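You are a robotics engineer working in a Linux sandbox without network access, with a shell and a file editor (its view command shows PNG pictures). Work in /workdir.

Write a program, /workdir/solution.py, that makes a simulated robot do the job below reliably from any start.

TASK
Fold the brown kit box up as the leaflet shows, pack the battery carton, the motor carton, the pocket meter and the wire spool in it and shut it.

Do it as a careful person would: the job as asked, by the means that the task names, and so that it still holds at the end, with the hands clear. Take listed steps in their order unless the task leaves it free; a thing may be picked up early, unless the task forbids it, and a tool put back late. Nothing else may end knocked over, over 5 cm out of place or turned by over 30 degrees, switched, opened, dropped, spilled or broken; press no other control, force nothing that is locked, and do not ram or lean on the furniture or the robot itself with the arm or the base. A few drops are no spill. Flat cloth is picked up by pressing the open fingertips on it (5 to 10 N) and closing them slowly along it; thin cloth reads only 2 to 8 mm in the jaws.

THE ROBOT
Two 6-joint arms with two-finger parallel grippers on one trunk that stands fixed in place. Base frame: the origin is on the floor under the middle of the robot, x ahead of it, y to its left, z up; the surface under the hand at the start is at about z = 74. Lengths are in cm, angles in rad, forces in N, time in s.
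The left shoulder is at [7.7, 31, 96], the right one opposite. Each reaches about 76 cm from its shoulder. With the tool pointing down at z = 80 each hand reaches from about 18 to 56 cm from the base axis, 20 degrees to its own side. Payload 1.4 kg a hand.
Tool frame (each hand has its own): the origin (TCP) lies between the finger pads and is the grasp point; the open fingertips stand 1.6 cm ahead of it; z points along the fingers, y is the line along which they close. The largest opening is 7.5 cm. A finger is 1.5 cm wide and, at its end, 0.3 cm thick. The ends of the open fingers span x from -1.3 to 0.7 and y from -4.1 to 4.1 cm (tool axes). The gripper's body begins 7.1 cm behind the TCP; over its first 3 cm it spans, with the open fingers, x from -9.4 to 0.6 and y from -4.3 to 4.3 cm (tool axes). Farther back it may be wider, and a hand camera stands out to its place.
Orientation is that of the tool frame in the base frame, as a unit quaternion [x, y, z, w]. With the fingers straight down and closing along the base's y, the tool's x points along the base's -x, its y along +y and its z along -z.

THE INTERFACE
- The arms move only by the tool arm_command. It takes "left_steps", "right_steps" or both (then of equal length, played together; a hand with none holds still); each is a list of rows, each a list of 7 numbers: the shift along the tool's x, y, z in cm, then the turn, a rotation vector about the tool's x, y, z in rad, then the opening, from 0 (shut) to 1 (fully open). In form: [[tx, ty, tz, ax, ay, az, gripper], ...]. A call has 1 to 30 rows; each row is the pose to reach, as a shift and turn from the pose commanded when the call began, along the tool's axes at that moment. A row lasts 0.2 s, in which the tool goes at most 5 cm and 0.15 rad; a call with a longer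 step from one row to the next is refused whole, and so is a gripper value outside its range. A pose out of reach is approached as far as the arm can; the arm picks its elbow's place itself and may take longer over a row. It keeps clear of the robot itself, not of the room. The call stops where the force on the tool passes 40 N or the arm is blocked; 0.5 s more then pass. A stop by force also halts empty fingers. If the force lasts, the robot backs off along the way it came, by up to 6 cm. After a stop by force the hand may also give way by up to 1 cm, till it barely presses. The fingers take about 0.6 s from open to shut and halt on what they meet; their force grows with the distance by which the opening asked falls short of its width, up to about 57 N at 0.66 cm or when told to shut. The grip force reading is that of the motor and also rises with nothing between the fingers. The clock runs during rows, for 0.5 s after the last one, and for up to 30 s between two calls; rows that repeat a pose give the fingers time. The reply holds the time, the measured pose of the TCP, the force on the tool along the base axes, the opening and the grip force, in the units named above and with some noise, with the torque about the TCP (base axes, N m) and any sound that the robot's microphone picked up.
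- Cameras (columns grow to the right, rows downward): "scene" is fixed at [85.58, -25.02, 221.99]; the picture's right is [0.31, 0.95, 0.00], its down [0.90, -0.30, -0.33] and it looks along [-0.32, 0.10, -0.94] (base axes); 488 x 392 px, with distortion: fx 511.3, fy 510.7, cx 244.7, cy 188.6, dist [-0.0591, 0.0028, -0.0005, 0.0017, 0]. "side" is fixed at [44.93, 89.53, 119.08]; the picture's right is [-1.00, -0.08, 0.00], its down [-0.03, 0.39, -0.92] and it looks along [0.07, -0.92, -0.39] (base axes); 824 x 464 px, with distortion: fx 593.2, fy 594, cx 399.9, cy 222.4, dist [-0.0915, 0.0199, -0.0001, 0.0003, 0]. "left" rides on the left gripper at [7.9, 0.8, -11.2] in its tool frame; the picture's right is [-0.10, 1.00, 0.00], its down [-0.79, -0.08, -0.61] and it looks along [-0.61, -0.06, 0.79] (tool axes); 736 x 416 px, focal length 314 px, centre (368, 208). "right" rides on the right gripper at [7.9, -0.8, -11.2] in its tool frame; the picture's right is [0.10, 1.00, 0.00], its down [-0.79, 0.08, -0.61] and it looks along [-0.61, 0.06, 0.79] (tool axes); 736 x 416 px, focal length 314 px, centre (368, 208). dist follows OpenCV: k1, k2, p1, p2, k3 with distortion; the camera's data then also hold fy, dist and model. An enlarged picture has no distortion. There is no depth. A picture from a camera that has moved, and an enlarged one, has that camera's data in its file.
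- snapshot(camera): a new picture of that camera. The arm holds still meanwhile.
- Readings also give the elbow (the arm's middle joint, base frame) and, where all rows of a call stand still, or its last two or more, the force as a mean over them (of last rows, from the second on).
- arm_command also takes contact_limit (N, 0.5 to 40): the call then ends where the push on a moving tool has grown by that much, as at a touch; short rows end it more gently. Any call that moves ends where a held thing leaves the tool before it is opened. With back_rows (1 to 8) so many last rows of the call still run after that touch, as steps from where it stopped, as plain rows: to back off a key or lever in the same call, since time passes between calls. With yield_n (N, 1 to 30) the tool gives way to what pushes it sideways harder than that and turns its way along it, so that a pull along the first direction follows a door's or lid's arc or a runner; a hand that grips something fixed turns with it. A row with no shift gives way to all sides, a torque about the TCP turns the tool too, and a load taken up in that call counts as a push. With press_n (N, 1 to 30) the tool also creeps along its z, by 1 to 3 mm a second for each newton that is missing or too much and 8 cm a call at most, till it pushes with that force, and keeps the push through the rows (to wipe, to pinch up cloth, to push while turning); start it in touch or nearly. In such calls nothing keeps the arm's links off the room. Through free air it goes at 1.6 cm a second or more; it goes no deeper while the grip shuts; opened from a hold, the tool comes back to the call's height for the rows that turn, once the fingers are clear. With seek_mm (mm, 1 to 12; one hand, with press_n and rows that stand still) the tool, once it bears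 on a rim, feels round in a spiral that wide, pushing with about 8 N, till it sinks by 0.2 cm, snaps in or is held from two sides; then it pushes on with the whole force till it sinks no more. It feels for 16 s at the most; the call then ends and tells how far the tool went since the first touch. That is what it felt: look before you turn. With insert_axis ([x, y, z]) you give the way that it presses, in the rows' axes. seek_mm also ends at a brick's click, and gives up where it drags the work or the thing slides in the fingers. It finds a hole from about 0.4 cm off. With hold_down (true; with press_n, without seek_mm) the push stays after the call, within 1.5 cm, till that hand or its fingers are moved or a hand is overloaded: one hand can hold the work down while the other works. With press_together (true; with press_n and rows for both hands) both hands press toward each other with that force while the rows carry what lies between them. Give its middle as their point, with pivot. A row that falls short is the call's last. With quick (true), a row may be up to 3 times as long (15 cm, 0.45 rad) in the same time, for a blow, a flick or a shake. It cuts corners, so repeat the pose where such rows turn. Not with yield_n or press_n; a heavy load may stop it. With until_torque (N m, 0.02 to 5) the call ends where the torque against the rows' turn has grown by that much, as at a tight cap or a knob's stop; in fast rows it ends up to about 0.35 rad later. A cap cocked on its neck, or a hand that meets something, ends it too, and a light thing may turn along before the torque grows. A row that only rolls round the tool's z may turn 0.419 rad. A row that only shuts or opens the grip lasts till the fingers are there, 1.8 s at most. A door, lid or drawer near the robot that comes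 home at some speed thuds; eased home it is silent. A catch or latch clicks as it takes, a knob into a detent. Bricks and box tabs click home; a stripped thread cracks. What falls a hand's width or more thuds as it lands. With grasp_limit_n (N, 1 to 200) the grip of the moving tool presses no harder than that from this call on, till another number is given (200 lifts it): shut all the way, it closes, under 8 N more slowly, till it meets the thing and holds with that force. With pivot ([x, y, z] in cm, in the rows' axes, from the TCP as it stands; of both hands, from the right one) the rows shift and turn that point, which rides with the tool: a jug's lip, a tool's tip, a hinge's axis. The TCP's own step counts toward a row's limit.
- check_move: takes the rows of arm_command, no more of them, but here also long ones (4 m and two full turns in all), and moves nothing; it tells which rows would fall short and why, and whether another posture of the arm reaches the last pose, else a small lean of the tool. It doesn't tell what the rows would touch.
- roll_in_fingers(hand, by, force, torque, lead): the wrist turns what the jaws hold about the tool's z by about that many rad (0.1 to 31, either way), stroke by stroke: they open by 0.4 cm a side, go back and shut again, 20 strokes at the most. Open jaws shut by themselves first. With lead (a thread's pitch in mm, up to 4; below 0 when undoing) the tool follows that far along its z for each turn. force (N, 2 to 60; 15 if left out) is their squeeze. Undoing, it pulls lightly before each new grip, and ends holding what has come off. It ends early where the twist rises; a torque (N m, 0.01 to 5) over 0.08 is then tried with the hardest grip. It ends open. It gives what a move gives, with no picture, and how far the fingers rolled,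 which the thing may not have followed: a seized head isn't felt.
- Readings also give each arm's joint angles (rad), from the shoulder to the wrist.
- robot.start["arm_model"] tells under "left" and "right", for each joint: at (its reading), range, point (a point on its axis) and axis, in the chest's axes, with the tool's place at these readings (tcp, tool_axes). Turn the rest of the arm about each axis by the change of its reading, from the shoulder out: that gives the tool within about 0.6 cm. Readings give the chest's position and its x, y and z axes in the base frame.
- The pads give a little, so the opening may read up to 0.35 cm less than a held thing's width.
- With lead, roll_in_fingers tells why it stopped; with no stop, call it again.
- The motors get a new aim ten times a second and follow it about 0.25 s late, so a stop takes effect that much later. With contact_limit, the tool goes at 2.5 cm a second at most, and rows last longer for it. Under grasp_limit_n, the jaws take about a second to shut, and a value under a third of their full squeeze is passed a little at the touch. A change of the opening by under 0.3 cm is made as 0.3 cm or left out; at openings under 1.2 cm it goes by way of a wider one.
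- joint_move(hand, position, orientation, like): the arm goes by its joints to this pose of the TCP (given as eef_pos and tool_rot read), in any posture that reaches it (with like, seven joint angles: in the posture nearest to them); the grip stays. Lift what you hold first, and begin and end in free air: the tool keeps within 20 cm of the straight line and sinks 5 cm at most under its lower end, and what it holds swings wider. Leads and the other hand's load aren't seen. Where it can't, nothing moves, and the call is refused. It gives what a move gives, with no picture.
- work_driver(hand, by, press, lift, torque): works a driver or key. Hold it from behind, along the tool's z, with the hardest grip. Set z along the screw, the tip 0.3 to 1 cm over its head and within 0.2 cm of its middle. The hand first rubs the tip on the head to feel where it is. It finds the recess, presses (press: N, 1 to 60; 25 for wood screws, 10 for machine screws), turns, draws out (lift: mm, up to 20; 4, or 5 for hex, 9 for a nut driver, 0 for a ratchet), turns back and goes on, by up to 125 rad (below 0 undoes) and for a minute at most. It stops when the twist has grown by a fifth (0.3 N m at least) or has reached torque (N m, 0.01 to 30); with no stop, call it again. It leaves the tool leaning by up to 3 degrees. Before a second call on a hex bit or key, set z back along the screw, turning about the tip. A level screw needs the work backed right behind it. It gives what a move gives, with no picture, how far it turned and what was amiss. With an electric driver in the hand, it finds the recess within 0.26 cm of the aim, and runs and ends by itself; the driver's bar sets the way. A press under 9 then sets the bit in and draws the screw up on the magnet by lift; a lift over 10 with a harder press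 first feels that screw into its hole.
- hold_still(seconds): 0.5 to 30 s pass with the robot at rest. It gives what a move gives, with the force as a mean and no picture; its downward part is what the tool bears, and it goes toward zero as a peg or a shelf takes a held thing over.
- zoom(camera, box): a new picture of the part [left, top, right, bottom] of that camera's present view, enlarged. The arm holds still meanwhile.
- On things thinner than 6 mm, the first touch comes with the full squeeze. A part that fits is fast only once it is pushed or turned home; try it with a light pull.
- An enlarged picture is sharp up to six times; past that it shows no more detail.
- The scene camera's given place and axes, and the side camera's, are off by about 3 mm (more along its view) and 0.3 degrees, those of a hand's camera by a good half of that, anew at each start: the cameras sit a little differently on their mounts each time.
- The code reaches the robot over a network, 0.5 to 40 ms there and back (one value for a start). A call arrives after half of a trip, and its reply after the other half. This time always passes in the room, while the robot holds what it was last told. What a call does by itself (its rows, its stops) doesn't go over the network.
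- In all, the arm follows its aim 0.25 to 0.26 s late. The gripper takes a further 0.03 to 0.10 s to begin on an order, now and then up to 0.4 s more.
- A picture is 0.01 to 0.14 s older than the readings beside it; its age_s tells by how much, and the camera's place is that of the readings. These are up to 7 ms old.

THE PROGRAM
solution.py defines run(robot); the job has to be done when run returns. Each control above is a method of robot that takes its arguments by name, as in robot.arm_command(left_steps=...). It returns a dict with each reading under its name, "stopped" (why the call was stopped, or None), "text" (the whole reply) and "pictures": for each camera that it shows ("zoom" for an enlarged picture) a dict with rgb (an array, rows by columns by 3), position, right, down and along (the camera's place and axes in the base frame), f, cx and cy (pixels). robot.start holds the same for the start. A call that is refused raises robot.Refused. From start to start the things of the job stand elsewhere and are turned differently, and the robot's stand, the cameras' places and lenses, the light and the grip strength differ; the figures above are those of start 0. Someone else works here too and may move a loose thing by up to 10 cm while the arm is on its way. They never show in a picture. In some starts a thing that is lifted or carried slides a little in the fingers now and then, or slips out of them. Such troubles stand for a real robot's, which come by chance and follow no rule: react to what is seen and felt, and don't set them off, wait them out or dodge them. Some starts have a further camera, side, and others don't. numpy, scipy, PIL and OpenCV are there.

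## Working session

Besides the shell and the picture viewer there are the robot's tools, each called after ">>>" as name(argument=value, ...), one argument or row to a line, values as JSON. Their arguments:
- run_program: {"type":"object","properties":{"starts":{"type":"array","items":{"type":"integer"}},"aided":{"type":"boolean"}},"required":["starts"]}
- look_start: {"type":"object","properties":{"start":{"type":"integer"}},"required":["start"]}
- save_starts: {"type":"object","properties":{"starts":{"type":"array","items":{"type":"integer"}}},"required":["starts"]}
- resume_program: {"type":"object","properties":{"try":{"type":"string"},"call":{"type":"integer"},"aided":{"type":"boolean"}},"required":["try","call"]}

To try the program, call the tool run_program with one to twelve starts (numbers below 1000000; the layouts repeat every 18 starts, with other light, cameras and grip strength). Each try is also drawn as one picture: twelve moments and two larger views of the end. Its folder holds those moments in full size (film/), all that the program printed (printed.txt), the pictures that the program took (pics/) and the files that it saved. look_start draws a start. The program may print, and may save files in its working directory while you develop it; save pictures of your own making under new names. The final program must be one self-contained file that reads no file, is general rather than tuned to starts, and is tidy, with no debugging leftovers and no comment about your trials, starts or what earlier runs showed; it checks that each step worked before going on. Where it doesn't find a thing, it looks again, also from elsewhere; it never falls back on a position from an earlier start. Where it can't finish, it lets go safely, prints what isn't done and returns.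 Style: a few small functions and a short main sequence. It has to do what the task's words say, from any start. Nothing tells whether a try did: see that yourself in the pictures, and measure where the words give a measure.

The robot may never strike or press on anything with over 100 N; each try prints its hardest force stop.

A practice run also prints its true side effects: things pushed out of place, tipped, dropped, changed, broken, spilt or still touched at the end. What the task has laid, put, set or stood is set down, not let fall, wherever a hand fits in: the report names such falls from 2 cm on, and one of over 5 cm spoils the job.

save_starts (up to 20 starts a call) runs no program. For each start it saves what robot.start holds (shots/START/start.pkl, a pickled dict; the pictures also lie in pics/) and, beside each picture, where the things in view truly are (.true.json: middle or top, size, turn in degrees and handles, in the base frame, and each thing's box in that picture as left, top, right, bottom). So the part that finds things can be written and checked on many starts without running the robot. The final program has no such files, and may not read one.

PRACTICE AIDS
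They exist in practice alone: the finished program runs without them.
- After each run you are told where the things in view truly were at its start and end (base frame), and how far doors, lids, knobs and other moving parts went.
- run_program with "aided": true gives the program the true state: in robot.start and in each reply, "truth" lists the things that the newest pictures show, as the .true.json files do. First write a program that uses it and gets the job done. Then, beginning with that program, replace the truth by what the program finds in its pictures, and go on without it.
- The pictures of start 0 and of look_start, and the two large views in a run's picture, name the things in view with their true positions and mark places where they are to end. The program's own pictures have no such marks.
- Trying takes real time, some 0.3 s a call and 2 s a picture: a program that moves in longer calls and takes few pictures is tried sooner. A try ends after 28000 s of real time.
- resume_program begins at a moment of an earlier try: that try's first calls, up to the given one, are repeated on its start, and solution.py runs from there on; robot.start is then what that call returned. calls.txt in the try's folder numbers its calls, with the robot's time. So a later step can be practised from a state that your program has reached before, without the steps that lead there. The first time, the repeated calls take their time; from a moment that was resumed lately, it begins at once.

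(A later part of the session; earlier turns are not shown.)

>>> run_program(
  starts=[55,56,57,60,63,64,77],
  aided=true,
)

```text
start 55: the program ran to its end; ended at 1015 s after 506 calls; force stops 0; side effects: none; picture: runs/105_start55/film.png
truly, at the start (base frame, cm): brown kit box middle [32.0, -14.7, 74.1], turned 169.0 degrees; battery carton middle [28.2, 15.4, 74.8], turned -9.0 degrees; brown kit box inside top [31.9, -14.9, 74.3], turned 169.0 degrees; motor carton middle [30.6, 25.7, 75.1], turned 96.0 degrees; pocket meter middle [40.6, 16.7, 75.0], turned -72.0 degrees; wire spool middle [44.8, 36.9, 75.0], turned 178.0 degrees; brown kit box right front ear middle [23.4, -1.0, 74.1], turned to -0.0 degrees (shut 90.0, open 0.0); brown kit box front wall middle [34.2, -3.4, 74.1], turned to -0.0 degrees (shut 90.0, open 0.0); brown kit box right side middle [21.1, -12.5, 74.1], turned to 0.0 degrees (shut 90.0, open 0.0); brown kit box wall top middle [34.8, -0.7, 74.1], turned to -0.0 degrees (shut 90.0, open 0.0); brown kit box inner wall middle [35.3, 2.0, 74.1], turned to 0.0 degrees (shut 90.0, open 0.0); brown kit box left front ear middle [45.1, -5.4, 74.1], turned to -0.0 degrees (shut 90.0, open 0.0); brown kit box left side middle [42.8, -16.9, 74.1], turned to 0.0 degrees (shut 90.0, open 0.0); brown kit box right back ear middle [18.9, -23.8, 74.1], turned to 0.0 degrees (shut 90.0, open 0.0); brown kit box back wall middle [29.7, -26.1, 74.1], turned to -0.0 degrees (shut 90.0, open 0.0); brown kit box left back ear middle [40.5, -28.2, 74.1], turned to 0.0 degrees (shut 90.0, open 0.0)
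truly, at the end (base frame, cm): brown kit box middle [40.9, 1.8, 74.1], turned 169.0 degrees; battery carton middle [43.9, -2.0, 75.1], turned -12.0 degrees; brown kit box inside top [40.9, 1.6, 74.3], turned 169.0 degrees; motor carton middle [37.4, -0.6, 75.4], turned 169.0 degrees; pocket meter middle [45.4, 4.7, 75.3], turned -11.0 degrees; wire spool middle [38.8, 5.7, 75.3], turned 178.0 degrees
truly, parts that move: brown kit box right front ear turns from 90 (shut) to 0 (open) degrees: -0 at the start, -24.8 to 146.6 on the way, 89.6 at the end; brown kit box front wall turns from 90 (shut) to 0 (open) degrees: -0 at the start, -0 to 90.6 on the way, 89.4 at the end; brown kit box right side turns from 90 (shut) to 0 (open) degrees: 0 at the start, 0 to 145.1 on the way, 89.5 at the end; brown kit box wall top turns from 90 (shut) to 0 (open) degrees: -0 at the start, -0.1 to 97.8 on the way, 87.5 at the end; brown kit box inner wall turns from 90 (shut) to 0 (open) degrees: 0 at the start, 0 to 108.4 on the way, 91.6 at the end; brown kit box left front ear turns from 90 (shut) to 0 (open) degrees: -0 at the start, -0 to 154 on the way, 89.6 at the end; brown kit box left side turns from 90 (shut) to 0 (open) degrees: 0 at the start, 0 to 121.3 on the way, 89.5 at the end; brown kit box right back ear turns from 90 (shut) to 0 (open) degrees: 0 at the start, -24.8 to 160.4 on the way, 91.4 at the end

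start 56: the program ran to its end; ended at 1083 s after 540 calls; force stops 0; side effects: none; picture: runs/105_start56/film.png
truly, at the start (base frame, cm): brown kit box middle [38.2, -5.8, 74.1], turned 150.0 degrees; battery carton middle [38.7, 26.8, 74.8], turned -158.0 degrees; brown kit box inside top [38.1, -6.0, 74.3], turned 150.0 degrees; motor carton middle [66.0, 28.5, 75.1], turned 178.0 degrees; pocket meter middle [30.0, 33.0, 75.0], turned -50.0 degrees; wire spool middle [54.6, 14.3, 75.0], turned 92.0 degrees; brown kit box right side middle [28.5, -0.4, 74.1], turned to 0.0 degrees (shut 90.0, open 0.0); brown kit box back wall middle [32.4, -15.9, 74.1], turned to -0.0 degrees (shut 90.0, open 0.0); brown kit box right back ear middle [22.9, -10.4, 74.1], turned to 0.0 degrees (shut 90.0, open 0.0); brown kit box right front ear middle [34.4, 9.8, 74.1], turned to -0.0 degrees (shut 90.0, open 0.0); brown kit box left side middle [47.8, -11.3, 74.1], turned to 0.0 degrees (shut 90.0, open 0.0); brown kit box front wall middle [43.9, 4.2, 74.1], turned to -0.0 degrees (shut 90.0, open 0.0); brown kit box left back ear middle [42.1, -21.3, 74.1], turned to 0.0 degrees (shut 90.0, open 0.0); brown kit box wall top middle [45.3, 6.6, 74.1], turned to -0.0 degrees (shut 90.0, open 0.0); brown kit box lid middle [27.0, -25.5, 74.1], turned to 0.0 degrees (shut 90.0, open 0.0); brown kit box right lid wing middle [18.1, -20.8, 74.1], turned to 0.0 degrees (shut 90.0, open 0.0)
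truly, at the end (base frame, cm): brown kit box middle [41.3, 2.9, 74.1], turned 168.0 degrees; battery carton middle [43.9, -0.9, 75.1], turned 170.0 degrees; brown kit box inside top [41.2, 2.8, 74.3], turned 168.0 degrees; motor carton middle [37.0, 0.6, 75.4], turned 168.0 degrees; pocket meter middle [45.2, 5.5, 75.3], turned -12.0 degrees; wire spool middle [38.4, 6.9, 75.3], turned -156.0 degrees
truly, parts that move: brown kit box right side turns from 90 (shut) to 0 (open) degrees: 0 at the start, 0 to 145.8 on the way, 89.5 at the end; brown kit box back wall turns from 90 (shut) to 0 (open) degrees: -0 at the start, -1.8 to 90.7 on the way, 89.8 at the end; brown kit box right back ear turns from 90 (shut) to 0 (open) degrees: 0 at the start, -26.9 to 164.5 on the way, 91.9 at the end; brown kit box right front ear turns from 90 (shut) to 0 (open) degrees: -0 at the start, -26.9 to 150.4 on the way, 89.6 at the end; brown kit box left side turns from 90 (shut) to 0 (open) degrees: 0 at the start, 0 to 120.4 on the way, 89.5 at the end; brown kit box front wall turns from 90 (shut) to 0 (open) degrees: -0 at the start, -0 to 90.6 on the way, 89.4 at the end; brown kit box left back ear turns from 90 (shut) to 0 (open) degrees: 0 at the start, -0.3 to 161.8 on the way, 92.6 at the end; brown kit box wall top turns from 90 (shut) to 0 (open) degrees: -0 at the start, -0.2 to 97.4 on the way, 85.2 at the end

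start 57: the program ran to its end; ended at 1288 s after 640 calls; force stops 0; side effects: none; picture: runs/105_start57/film.png
truly, at the start (base frame, cm): brown kit box middle [48.1, -15.3, 74.1], turned -175.0 degrees; battery carton middle [38.4, 19.2, 74.8], turned 78.0 degrees; brown kit box inside top [48.1, -15.5, 74.3], turned -175.0 degrees; motor carton middle [42.7, 9.0, 75.1], turned -166.0 degrees; pocket meter middle [55.1, 16.1, 75.0], turned 149.0 degrees; wire spool middle [55.1, 24.9, 75.0], turned -73.0 degrees; brown kit box right front ear middle [36.0, -4.6, 74.1], turned to -0.0 degrees (shut 90.0, open 0.0); brown kit box right side middle [37.0, -16.3, 74.1], turned to 0.0 degrees (shut 90.0, open 0.0); brown kit box front wall middle [47.0, -3.8, 74.1], turned to -0.0 degrees (shut 90.0, open 0.0); brown kit box wall top middle [46.8, -1.1, 74.1], turned to -0.0 degrees (shut 90.0, open 0.0); brown kit box right back ear middle [38.1, -27.8, 74.1], turned to 0.0 degrees (shut 90.0, open 0.0); brown kit box inner wall middle [46.5, 1.6, 74.1], turned to 0.0 degrees (shut 90.0, open 0.0); brown kit box back wall middle [49.1, -26.8, 74.1], turned to -0.0 degrees (shut 90.0, open 0.0); brown kit box left front ear middle [58.0, -2.6, 74.1], turned to -0.0 degrees (shut 90.0, open 0.0); brown kit box right lid wing middle [40.1, -39.1, 74.1], turned to 0.0 degrees (shut 90.0, open 0.0); brown kit box left side middle [59.1, -14.3, 74.1], turned to 0.0 degrees (shut 90.0, open 0.0)
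truly, at the end (base frame, cm): brown kit box middle [42.2, 3.0, 74.1], turned 168.0 degrees; battery carton middle [44.8, 2.3, 75.1], turned 163.0 degrees; brown kit box inside top [42.2, 2.8, 74.3], turned 168.0 degrees; motor carton middle [38.3, 4.3, 75.4], turned 163.0 degrees; pocket meter middle [46.7, 8.6, 75.3], turned 167.0 degrees; wire spool middle [39.9, 9.6, 75.3], turned -25.0 degrees; brown kit box lid flap middle [38.7, -13.6, 94.6], turned to 83.7 degrees (shut 90.0, open 0.0); brown kit box lid middle [39.0, -12.3, 85.7], turned to 23.9 degrees (shut 90.0, open 0.0); brown kit box right lid wing middle [30.8, -8.9, 86.6], turned to 74.9 degrees (shut 90.0, open 0.0); brown kit box right front ear middle [38.4, 12.8, 76.6], turned to 89.6 degrees (shut 90.0, open 0.0)
truly, parts that move: brown kit box right front ear turns from 90 (shut) to 0 (open) degrees: -0 at the start, -76.3 to 147 on the way, 89.6 at the end; brown kit box right side turns from 90 (shut) to 0 (open) degrees: 0 at the start, 0 to 160.2 on the way, 88.9 at the end; brown kit box front wall turns from 90 (shut) to 0 (open) degrees: -0 at the start, -0 to 90.6 on the way, 89.4 at the end; brown kit box wall top turns from 90 (shut) to 0 (open) degrees: -0 at the start, -0.4 to 96.8 on the way, 84 at the end; brown kit box right back ear turns from 90 (shut) to 0 (open) degrees: 0 at the start, -76.2 to 161.9 on the way, 91.7 at the end; brown kit box inner wall turns from 90 (shut) to 0 (open) degrees: 0 at the start, -0.2 to 109.7 on the way, 95.1 at the end; brown kit box back wall turns from 90 (shut) to 0 (open) degrees: -0 at the start, -1.7 to 91.2 on the way, 58.7 at the end; brown kit box left front ear turns from 90 (shut) to 0 (open) degrees: -0 at the start, -0 to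 148.7 on the way, 89.6 at the end

start 60: the program ran to its end; ended at 1037 s after 522 calls; force stops 0; side effects: none; picture: runs/105_start60/film.png
truly, at the start (base frame, cm): brown kit box middle [38.2, -15.1, 74.1], turned 154.0 degrees; battery carton middle [63.7, 11.1, 74.8], turned -6.0 degrees; brown kit box inside top [38.1, -15.3, 74.3], turned 154.0 degrees; motor carton middle [48.0, 24.5, 75.1], turned 20.0 degrees; pocket meter middle [51.9, 10.3, 75.0], turned -159.0 degrees; wire spool middle [39.2, 15.9, 75.0], turned -79.0 degrees; brown kit box right side middle [28.2, -10.3, 74.1], turned to 0.0 degrees (shut 90.0, open 0.0); brown kit box right front ear middle [33.4, 0.3, 74.1], turned to -0.0 degrees (shut 90.0, open 0.0); brown kit box front wall middle [43.2, -4.7, 74.1], turned to -0.0 degrees (shut 90.0, open 0.0); brown kit box right back ear middle [23.2, -20.6, 74.1], turned to 0.0 degrees (shut 90.0, open 0.0); brown kit box wall top middle [44.4, -2.2, 74.1], turned to -0.0 degrees (shut 90.0, open 0.0); brown kit box back wall middle [33.1, -25.5, 74.1], turned to -0.0 degrees (shut 90.0, open 0.0); brown kit box inner wall middle [45.6, 0.2, 74.1], turned to -0.0 degrees (shut 90.0, open 0.0); brown kit box left side middle [48.1, -20.0, 74.1], turned to -0.0 degrees (shut 90.0, open 0.0); brown kit box left front ear middle [53.2, -9.4, 74.1], turned to -0.0 degrees (shut 90.0, open 0.0); brown kit box left back ear middle [43.0, -30.3, 74.1], turned to 0.0 degrees (shut 90.0, open 0.0)
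truly, at the end (base frame, cm): brown kit box middle [41.5, 0.9, 74.1], turned 168.0 degrees; battery carton middle [44.2, -2.9, 75.1], turned -11.0 degrees; brown kit box inside top [41.5, 0.8, 74.3], turned 168.0 degrees; motor carton middle [37.7, -1.8, 75.4], turned -12.0 degrees; pocket meter middle [45.7, 3.2, 75.3], turned 168.0 degrees; wire spool middle [39.0, 4.7, 75.3], turned -55.0 degrees
truly, parts that move: brown kit box right side turns from 90 (shut) to 0 (open) degrees: 0 at the start, 0 to 146.8 on the way, 89.5 at the end; brown kit box right front ear turns from 90 (shut) to 0 (open) degrees: -0 at the start, -27.9 to 147 on the way, 89.6 at the end; brown kit box front wall turns from 90 (shut) to 0 (open) degrees: -0 at the start, -0 to 90.7 on the way, 89.4 at the end; brown kit box right back ear turns from 90 (shut) to 0 (open) degrees: 0 at the start, -27.9 to 163.2 on the way, 91.5 at the end; brown kit box wall top turns from 90 (shut) to 0 (open) degrees: -0 at the start, -0.2 to 97.7 on the way, 88 at the end; brown kit box back wall turns from 90 (shut) to 0 (open) degrees: -0 at the start, -1.4 to 90.6 on the way, 89.3 at the end; brown kit box inner wall turns from 90 (shut) to 0 (open) degrees: -0 at the start, -0.1 to 108.4 on the way, 91.1 at the end; brown kit box left side turns from 90 (shut) to 0 (open) degrees: -0 at the start, -0 to 125.3 on the way, 89.5 at the end

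start 63: the program ran to its end; ended at 1092 s after 551 calls; force stops 0; side effects: none; picture: runs/105_start63/film.png
truly, at the start (base frame, cm): brown kit box middle [50.0, -6.9, 74.1], turned -176.0 degrees; battery carton middle [59.3, 39.2, 74.8], turned 123.0 degrees; brown kit box inside top [50.0, -7.0, 74.3], turned -176.0 degrees; motor carton middle [35.0, 23.3, 75.1], turned -31.0 degrees; pocket meter middle [57.6, 18.9, 75.0], turned 28.0 degrees; wire spool middle [45.3, 21.3, 75.0], turned 89.0 degrees; brown kit box right front ear middle [38.2, 4.1, 74.1], turned to -0.0 degrees (shut 90.0, open 0.0); brown kit box right side middle [39.0, -7.6, 74.1], turned to 0.0 degrees (shut 90.0, open 0.0); brown kit box inner wall middle [48.9, 10.1, 74.1], turned to 0.0 degrees (shut 90.0, open 0.0); brown kit box right back ear middle [39.8, -19.1, 74.1], turned to 0.0 degrees (shut 90.0, open 0.0); brown kit box wall top middle [49.1, 7.4, 74.1], turned to -0.0 degrees (shut 90.0, open 0.0); brown kit box front wall middle [49.2, 4.7, 74.1], turned to -0.0 degrees (shut 90.0, open 0.0); brown kit box back wall middle [50.8, -18.4, 74.1], turned to -0.0 degrees (shut 90.0, open 0.0); brown kit box right lid wing middle [41.5, -30.4, 74.1], turned to 0.0 degrees (shut 90.0, open 0.0); brown kit box left front ear middle [60.3, 5.6, 74.1], turned to -0.0 degrees (shut 90.0, open 0.0); brown kit box left side middle [61.1, -6.1, 74.1], turned to 0.0 degrees (shut 90.0, open 0.0)
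truly, at the end (base frame, cm): brown kit box middle [41.1, 0.9, 74.1], turned 169.0 degrees; battery carton middle [44.1, -2.8, 75.1], turned -12.0 degrees; brown kit box inside top [41.0, 0.8, 74.3], turned 169.0 degrees; motor carton middle [37.2, -1.3, 75.4], turned -12.0 degrees; pocket meter middle [45.0, 3.5, 75.3], turned -12.0 degrees; wire spool middle [38.5, 5.0, 75.3], turned 122.0 degrees
truly, parts that move: brown kit box right front ear turns from 90 (shut) to 0 (open) degrees: -0 at the start, -27.9 to 151.6 on the way, 89.6 at the end; brown kit box right side turns from 90 (shut) to 0 (open) degrees: 0 at the start, 0 to 146.6 on the way, 89.5 at the end; brown kit box inner wall turns from 90 (shut) to 0 (open) degrees: 0 at the start, -0.1 to 111.1 on the way, 93.2 at the end; brown kit box right back ear turns from 90 (shut) to 0 (open) degrees: 0 at the start, -27.9 to 156.2 on the way, 92.2 at the end; brown kit box wall top turns from 90 (shut) to 0 (open) degrees: -0 at the start, -0.1 to 97.5 on the way, 86 at the end; brown kit box front wall turns from 90 (shut) to 0 (open) degrees: -0 at the start, -0 to 90.6 on the way, 89.4 at the end; brown kit box back wall turns from 90 (shut) to 0 (open) degrees: -0 at the start, -0.9 to 90.6 on the way, 89.7 at the end; brown kit box right lid wing turns from 90 (shut) to 0 (open) degrees: 0 at the start, 0 to 151.3 on the way, 87.8 at the end

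start 64: the program ran to its end; ended at 1144 s after 574 calls; force stops 0; side effects: none; picture: runs/105_start64/film.png
truly, at the start (base frame, cm): brown kit box middle [40.9, -27.3, 74.1], turned -150.0 degrees; battery carton middle [57.0, 2.2, 74.8], turned -44.0 degrees; brown kit box inside top [41.0, -27.4, 74.3], turned -150.0 degrees; motor carton middle [30.0, 5.4, 75.1], turned 64.0 degrees; pocket meter middle [39.5, 2.7, 75.0], turned -92.0 degrees; wire spool middle [48.7, 20.9, 75.0], turned 106.0 degrees; brown kit box front wall middle [35.2, -17.2, 74.1], turned to -0.0 degrees (shut 90.0, open 0.0); brown kit box right front ear middle [25.5, -22.6, 74.1], turned to -0.0 degrees (shut 90.0, open 0.0); brown kit box wall top middle [33.8, -14.8, 74.1], turned to -0.0 degrees (shut 90.0, open 0.0); brown kit box right side middle [31.4, -32.8, 74.1], turned to 0.0 degrees (shut 90.0, open 0.0); brown kit box inner wall middle [32.5, -12.5, 74.1], turned to 0.0 degrees (shut 90.0, open 0.0); brown kit box left front ear middle [44.7, -11.6, 74.1], turned to -0.0 degrees (shut 90.0, open 0.0); brown kit box left side middle [50.5, -21.7, 74.1], turned to 0.0 degrees (shut 90.0, open 0.0); brown kit box back wall middle [46.7, -37.3, 74.1], turned to -0.0 degrees (shut 90.0, open 0.0); brown kit box right back ear middle [37.1, -42.7, 74.1], turned to 0.0 degrees (shut 90.0, open 0.0); brown kit box left back ear middle [56.3, -31.7, 74.1], turned to 0.0 degrees (shut 90.0, open 0.0)
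truly, at the end (base frame, cm): brown kit box middle [40.2, 1.1, 74.1], turned 170.0 degrees; battery carton middle [42.8, -2.5, 75.1], turned -11.0 degrees; brown kit box inside top [40.2, 1.0, 74.3], turned 170.0 degrees; motor carton middle [36.3, -1.3, 75.4], turned -10.0 degrees; pocket meter middle [44.5, 3.9, 75.3], turned -11.0 degrees; wire spool middle [37.4, 5.0, 75.3], turned 136.0 degrees
truly, parts that move: brown kit box front wall turns from 90 (shut) to 0 (open) degrees: -0 at the start, -0 to 90.6 on the way, 89.4 at the end; brown kit box right front ear turns from 90 (shut) to 0 (open) degrees: -0 at the start, -26.4 to 150.7 on the way, 89.6 at the end; brown kit box wall top turns from 90 (shut) to 0 (open) degrees: -0 at the start, -0.1 to 97.6 on the way, 86.2 at the end; brown kit box right side turns from 90 (shut) to 0 (open) degrees: 0 at the start, 0 to 145.6 on the way, 89.5 at the end; brown kit box inner wall turns from 90 (shut) to 0 (open) degrees: 0 at the start, -0.1 to 111.6 on the way, 93 at the end; brown kit box left front ear turns from 90 (shut) to 0 (open) degrees: -0 at the start, -0.3 to 149.7 on the way, 89.6 at the end; brown kit box left side turns from 90 (shut) to 0 (open) degrees: 0 at the start, 0 to 120.9 on the way, 89.5 at the end; brown kit box back wall turns from 90 (shut) to 0 (open) degrees: -0 at the start, -0.6 to 90.5 on the way, 89.4 at the end

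start 77: the program ran to its end; ended at 1093 s after 547 calls; force stops 0; side effects: none; picture: runs/105_start77/film.png
truly, at the start (base frame, cm): brown kit box middle [49.1, -12.3, 74.1], turned -178.0 degrees; battery carton middle [40.0, 18.1, 74.8], turned -115.0 degrees; brown kit box inside top [49.1, -12.4, 74.3], turned -178.0 degrees; motor carton middle [49.0, 18.0, 75.1], turned -66.0 degrees; pocket meter middle [46.0, 30.8, 75.0], turned -150.0 degrees; wire spool middle [56.6, 22.4, 75.0], turned 13.0 degrees; brown kit box right side middle [38.1, -12.7, 74.1], turned to 0.0 degrees (shut 90.0, open 0.0); brown kit box right front ear middle [37.6, -0.9, 74.1], turned to -0.0 degrees (shut 90.0, open 0.0); brown kit box right back ear middle [38.5, -24.2, 74.1], turned to 0.0 degrees (shut 90.0, open 0.0); brown kit box front wall middle [48.7, -0.7, 74.1], turned to -0.0 degrees (shut 90.0, open 0.0); brown kit box wall top middle [48.6, 2.1, 74.1], turned to -0.0 degrees (shut 90.0, open 0.0); brown kit box back wall middle [49.6, -23.8, 74.1], turned to -0.0 degrees (shut 90.0, open 0.0); brown kit box inner wall middle [48.5, 4.7, 74.1], turned to 0.0 degrees (shut 90.0, open 0.0); brown kit box right lid wing middle [39.9, -35.6, 74.1], turned to 0.0 degrees (shut 90.0, open 0.0); brown kit box left side middle [60.2, -11.8, 74.1], turned to 0.0 degrees (shut 90.0, open 0.0); brown kit box left front ear middle [59.7, -0.1, 74.1], turned to -0.0 degrees (shut 90.0, open 0.0)
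truly, at the end (base frame, cm): brown kit box middle [41.3, 0.7, 74.1], turned 169.0 degrees; battery carton middle [44.2, -3.2, 75.1], turned 168.0 degrees; brown kit box inside top [41.2, 0.5, 74.3], turned 169.0 degrees; motor carton middle [37.4, -1.8, 75.4], turned -12.0 degrees; pocket meter middle [45.6, 3.2, 75.3], turned 169.0 degrees; wire spool middle [38.6, 4.7, 75.3], turned 94.0 degrees
truly, parts that move: brown kit box right side turns from 90 (shut) to 0 (open) degrees: 0 at the start, 0 to 153.7 on the way, 89.9 at the end; brown kit box right front ear turns from 90 (shut) to 0 (open) degrees: -0 at the start, -54.3 to 149.7 on the way, 89.6 at the end; brown kit box right back ear turns from 90 (shut) to 0 (open) degrees: 0 at the start, -54.2 to 162.4 on the way, 89.5 at the end; brown kit box front wall turns from 90 (shut) to 0 (open) degrees: -0 at the start, -0 to 90.6 on the way, 89.4 at the end; brown kit box wall top turns from 90 (shut) to 0 (open) degrees: -0 at the start, -0.1 to 97.4 on the way, 86.9 at the end; brown kit box back wall turns from 90 (shut) to 0 (open) degrees: -0 at the start, -1.4 to 90.6 on the way, 89.3 at the end; brown kit box inner wall turns from 90 (shut) to 0 (open) degrees: 0 at the start, -0.1 to 109.6 on the way, 92.2 at the end; brown kit box right lid wing turns from 90 (shut) to 0 (open) degrees: 0 at the start, 0 to 151.1 on the way, 87.8 at the end
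```

```bash
cd /workdir; ./V 105 "== [!FED]|!! " 170 24
```

```text
--- 105_start55
#333 !!  row 4 (left hand): the held thing left the tool
#340 !! ['heard: click, click'] None
== DONE call 506 t=0
== END BW=89 FW=89 IW=92 LBE=92 LFE=90 LLWg=88 LS=90 L=93 LF=87 RBE=91 RFE=90 RLWg=88 RS=90 WT=88
--- 105_start56
#352 !! ['heard: click, click'] None
== ! fold_wing: a wing is not in the jaws [1375, 283, 287]
== DONE call 540 t=0
== END BW=90 FW=89 IW=94 LBE=93 LFE=90 LLWg=88 LS=90 L=92 LF=88 RBE=92 RFE=90 RLWg=88 RS=90 WT=85
--- 105_start57
#374 !! ['heard: click, click'] None
== ! shut: the lid did not stay shut [1491]
== ! shut: the lid did not stay shut [1491]
== ! shut: the lid did not stay shut [1491]
== ! shut: the lid did not stay shut [1491]
== FAIL shut GivenUp()  [('attempt', 1521)]
== END BW=59 FW=89 IW=95 LBE=91 LFE=90 LLWg=86 LS=89 L=24 LF=84 RBE=92 RFE=90 RLWg=75 RS=89 WT=84
--- 105_start60
#349 !!  row 4 (left hand): the held thing left the tool
#356 !! ['heard: click, click'] None
== DONE call 522 t=0
== END BW=89 FW=89 IW=91 LBE=92 LFE=90 LLWg=88 LS=90 L=93 LF=87 RBE=92 RFE=90 RLWg=88 RS=90 WT=88
--- 105_start63
#352 !!  row 4 (left hand): the held thing left the tool
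#359 !! ['heard: click, click'] None
== ! fold_wing: a wing is not in the jaws [1375, 283, 287]
== DONE call 551 t=0
== END BW=90 FW=89 IW=93 LBE=92 LFE=90 LLWg=88 LS=90 L=92 LF=88 RBE=92 RFE=90 RLWg=88 RS=90 WT=86
--- 105_start64
== ! clear_table: the wire spool is not in the jaws [984, 888, 919, 938, 936, 287]
#374 !!  row 4 (left hand): the held thing left the tool
#375 !! [] stopped (left hand): the held thing left the tool
#383 !! ['heard: click, click'] None
== ! fold_wing: a wing is not in the jaws [1375, 283, 287]
== DONE call 574 t=0
== END BW=89 FW=89 IW=93 LBE=92 LFE=90 LLWg=88 LS=90 L=93 LF=87 RBE=92 RFE=90 RLWg=88 RS=90 WT=86
--- 105_start77
#354 !!  row 4 (left hand): the held thing left the tool
#361 !! ['heard: click, click'] None
== ! fold_wing: a wing is not in the jaws [1375, 283, 287]
== DONE call 547 t=0
== END BW=89 FW=89 IW=92 LBE=92 LFE=90 LLWg=88 LS=90 L=93 LF=87 RBE=90 RFE=90 RLWg=88 RS=90 WT=87
```

```bash
cd /workdir; cp -r src dev/src_105; ./S 105_start57 fold_wings 1 30 150 | grep -E "wing|lid|flap" ; ./S 105_start57 shut 7 24 200; for s in 56 63 64 77; do grep -B3 "a wing is not" runs/105_start$s/log.txt | sed -E "s/^(#[0-9]+) [a-z_<>]+\./\1 /" | cut -c1-130 | head -3; done
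```

```text
== fold_wings call 395 t=800
== lid (37, 11) 39 11 2
#400 fold_wing:1374  b~40 |r g7.01 10.8,-22.3,13.1 e0.1,-0.3,0 F3,0,0
#401 fold_wing:1375  b~37 |r g0.22 10.8,-22.3,13.1 e0,-0.3,0 F0,0,1
#402 fold_wing:1377 LLWg=89 b~36 |r g0.22 8.4,-20.2,14.9 e0.2,0,0.2 F2,1,2
#403 fold_wing:1377 LLWg=151 L=13 LF=-9 b~35 |r g0.22 6.1,-21.1,14.0 e0.1,0,0.1 F3,1,3
#404 fold_wing:1378 wait  b~35
#405 fold_wing:1379 LLWg=95 LF=-1 b~35 |r g0.22 8.2,-20.2,14.9 e0.2,-0.1,0.2 F-1,-3,-0
#406 fold_wing:1381 LLWg=86 L=10 b~35 |r g2.50 8.1,-20.3,14.7 e-0.1,-0.1,0 F-1,-1,-1
#407 fold_wing:1382  b~35 |r g2.50 8.2,-22.9,19.4 e0.1,-0.2,-0.2 F-6,-1,-2
== lid (37, 7) 35 10 -1
#412 fold_wing:1374  b~35 |r g7.01 -10.2,-21.9,13.4 e0.2,-0.1,0.1 F0,-2,1
#413 fold_wing:1375 RLWg=20 b~37 |r g0.58 -10.3,-21.9,13.3 e0.1,0,0 F0,0,1
#414 fold_wing:1377 RLWg=83 b~35 |r g0.58 -8.8,-21.3,14.0 e-0.5,-0.3,-0.2 F-4,-2,-1
#415 fold_wing:1377 L=7 LF=-9 RLWg=145 b~36 |r g0.54 -6.9,-22.2,13.1 e-0.8,-0.4,-0.1 F-10,-1,-1
#416 fold_wing:1378 wait  b~36
#417 fold_wing:1379 LF=-2 RLWg=97 b~37 |r g0.19 -8.2,-21.5,13.8 e-0.2,-0.6,-0.4 F0,-1,-1
#418 fold_wing:1381 RLWg=83 b~37 |r g2.50 -8.0,-21.0,14.2 e0.2,-0.1,0 F2,1,1
#419 fold_wing:1382  b~37 |r g2.50 -7.9,-23.8,18.7 e0.2,0,-0.2 F-2,0,-4
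== fold_flap call 419 t=862
== lid (37, 7) 37 7 -2
#511 bring_lid_ov:1452  b~28 B-0.1,0.3,0 |r g00 -1.1,-32.5,8.0 e-0.1,-0.2,0 F0,0,1
#512 bring_lid_ov:1452  b~28 B-0.1,0.3,0 |r g00 -1.1,-32.6,3.4 e-0.1,-0.3,0 F-2,1,2
#513 bring_lid_ov:1453 BW=33 b~33 B-0.1,0.3,0 |r g00 -0.8,-14.3,2.4 e0.2,0,0.1 F1,-1,1
#514 push_lid:1313 BW=90 b~90 B-0.1,0.3,0 |r g00 -0.9,-8.7,4.8 e0.1,0.5,0.8 F-2,-4,6 |l g0.90 0,8.9,2.6 e0,0.1,-0.4 F3,4,12
#515 push_lid:1313 L=21 b~91 B-0.1,0.3,0 |r g7.23 -0.9,-8.8,4.1 e0.1,0.5,0.1 F0,-1,-1 |l g0.90 0,8.9,2.6 e0,0.1,-0.4 F4,3,13
#516 bring_lid_ov:1456  b~91 |l g3.33 0.1,9.0,3.2 e0.1,-0.3,0.2 F-3,3,1
#517 bring_lid_ov:1457 LBE=105 L=41 RBE=106 RLWg=79 b~92 B0.1,0.6,0 |r g6.88 -1.1,-9.3,5.2 e-0.1,0,1.2 F2,-11,10 |l g3.30 0.2,9.5,3.2 e0.2,0.2,0.2 F-2,6,0
#518 bring_lid_ov:1459  b~91 B0.1,1.7,0 y1 t0 |l g1.95 0,14.1,4.5 e0,-0.2,0 F-3,-1,1 |r g6.91 -0.8,-8.6,5.2 e0.2,0.7,1.2 F-1,-4,6
#519 tuck_flap:1472  b~91 B0.1,1.7,0 y1 t0 |l g1.95 -0.1,13.9,16.4 e-0.1,0.1,-0.1 F-4,-2,-1
#520 tuck_flap:1472 LBE=99 L=36 LF=119 RBE=99 b~90 B0.4,2.1,0 y-1 t0 |l g4.61 -1.0,5.1,15.8 e-1.0,2.3,-0.7 F2,0,-0
#521 tuck_flap:1472 BW=83 LBE=91 L=48 LF=115 RBE=92 b~84 B0.4,2.0,0 y-1 t0 |l g4.58 -0.9,5.5,14.5 e-0.9,2.7,0.7 F4,2,6
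#522 tuck_flap:1473  b~84 B0.4,2.0,0 y-1 t0 |l g4.58 -0.8,5.4,14.3 e-0.8,2.6,0.6 F-8,9,6
#523 tuck_flap:1473  b~84 B0.4,2.0,0 y-1 t0 |l g4.54 -0.9,5.2,14.3 e-0.9,2.5,0.5 F-4,11,8
#524 tuck_flap:1474 LF=119 b~83 B0.6,1.7,0 y-1 t0 |l g4.77 0,5.1,10.9 e0,0.3,1.0 F-2,7,11 |r g6.88 -0.5,-9.0,4.8 e0.5,0.3,0.8 F0,-4,3
#525 tuck_flap:1475 BW=87 L=44 LF=139 b~87 B0.6,1.7,0 y-1 t0 |l g4.16 -0.1,2.9,9.6 e-0.1,-1.9,-0.4 F1,2,2 |r g6.91 -0.5,-8.6,4.9 e0.5,0.7,0.9 F0,-3,1
#526 tuck_flap:1476 BW=89 L=40 LF=114 b~90 B0.6,1.7,0 y-1 t0 |l g2.94 -0.6,2.8,9.4 e-0.6,-2.0,-0.5 F1,0,1
#527 tuck_flap:1477  b~91 B0.6,1.7,0 y-1 t0 |l g3.23 -1.2,3.7,5.9 e-1.2,-1.8,-1.5 F-1,0,0
#528 tuck_flap:1478 L=28 b~91 B0.8,2.4,0 y-4 t0 |l g5.31 -1.3,4.3,5.0 e-1.3,-1.2,-2.2 F-1,4,0 |r g6.91 -0.7,-8.6,5.3 e0.3,0.7,1.3 F1,-3,3
#529 tuck_flap:1479 BW=85 L=39 b~85 B0.8,2.4,0 y-4 t0 |l g5.31 -2.6,4.9,1.8 e-2.6,-0.8,-3.0 F-4,2,2
#530 tuck_flap:1480 wait  b~86 B0.8,2.4,0 y-4 t0
#531 tuck_flap:1481 L=28 LF=83 b~57 B0.8,2.5,0 y-4 t0 |r g6.91 -1.1,-15.5,9.7 e-0.1,-0.2,-0.3 F1,0,-1 |l g5.31 -0.2,5.6,8.6 e-0.2,-2.1,-1.2 F-1,-1,-1
#532 tuck_flap:1482 wait  b~57 B0.8,2.5,0 y-4 t0
== ! shut: the lid did not stay shut [1491]
#540 clamp:1289 BW=46 |l g3.52 0,8.8,6.7 e0,0,0.2 F-3,0,-0
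#394 fold_wing:1374  b~36 B0.2,-0.2,0.0 y0 t0 |r g7.01 -10.5,-21.5,13.7 e-0.1,-0.1,0.1 F1,1,3
#395 fold_wing:1375 RLWg=16 b~38 B0.2,-0.2,0.0 y0 t0 |r g0.70 -10.6,-21.5,13.6 e-0.2,0.0,-0.1 F-1,-1,0
#396 fold_wing:1375  b~38 B0.2,-0.2,0.0 y0 t0 |r g0.70 -10.6,-21.5,13.6 e-0.2,0.0,-0.1 F-1,-2,1
#402 fold_wing:1374  b~37 |r g7.01 -10.4,-21.4,13.8 e0.0,0.1,0.2 F-1,-4,-1
#403 fold_wing:1375 RLWg=18 b~39 |r g0.62 -10.5,-21.5,13.6 e-0.1,-0.1,0.0 F-1,-1,0
#404 fold_wing:1375  b~39 |r g0.62 -10.5,-21.5,13.6 e-0.1,-0.1,0.0 F-1,-1,-0
#426 fold_wing:1374  b~35 B0.2,-0.1,0.0 y-0 t0 |r g6.95 -10.5,-21.9,13.5 e-0.1,-0.1,0.2 F-2,-3,1
#427 fold_wing:1375 RLWg=14 b~36 B0.2,0.0,0.0 y-0 t0 |r g0.74 -10.6,-22.0,13.3 e-0.2,-0.1,0.0 F-1,-1,0
#428 fold_wing:1375  b~36 B0.2,0.0,0.0 y-0 t0 |r g0.74 -10.6,-22.0,13.3 e-0.2,-0.1,0.0 F-1,-2,-0
#404 fold_wing:1374  b~38 B0.1,-0.3,0.0 y-0 t0 |r g7.00 -10.3,-21.4,13.9 e0.1,0.0,0.3 F-1,-2,2
#405 fold_wing:1375 RLWg=16 b~39 B0.2,-0.3,0.0 y-0 t0 |r g0.70 -10.5,-21.5,13.6 e-0.1,0.0,0.0 F-1,-1,1
#406 fold_wing:1375  b~39 B0.2,-0.3,0.0 y-0 t0 |r g0.70 -10.5,-21.5,13.6 e-0.1,0.0,0.0 F-1,-1,0
```

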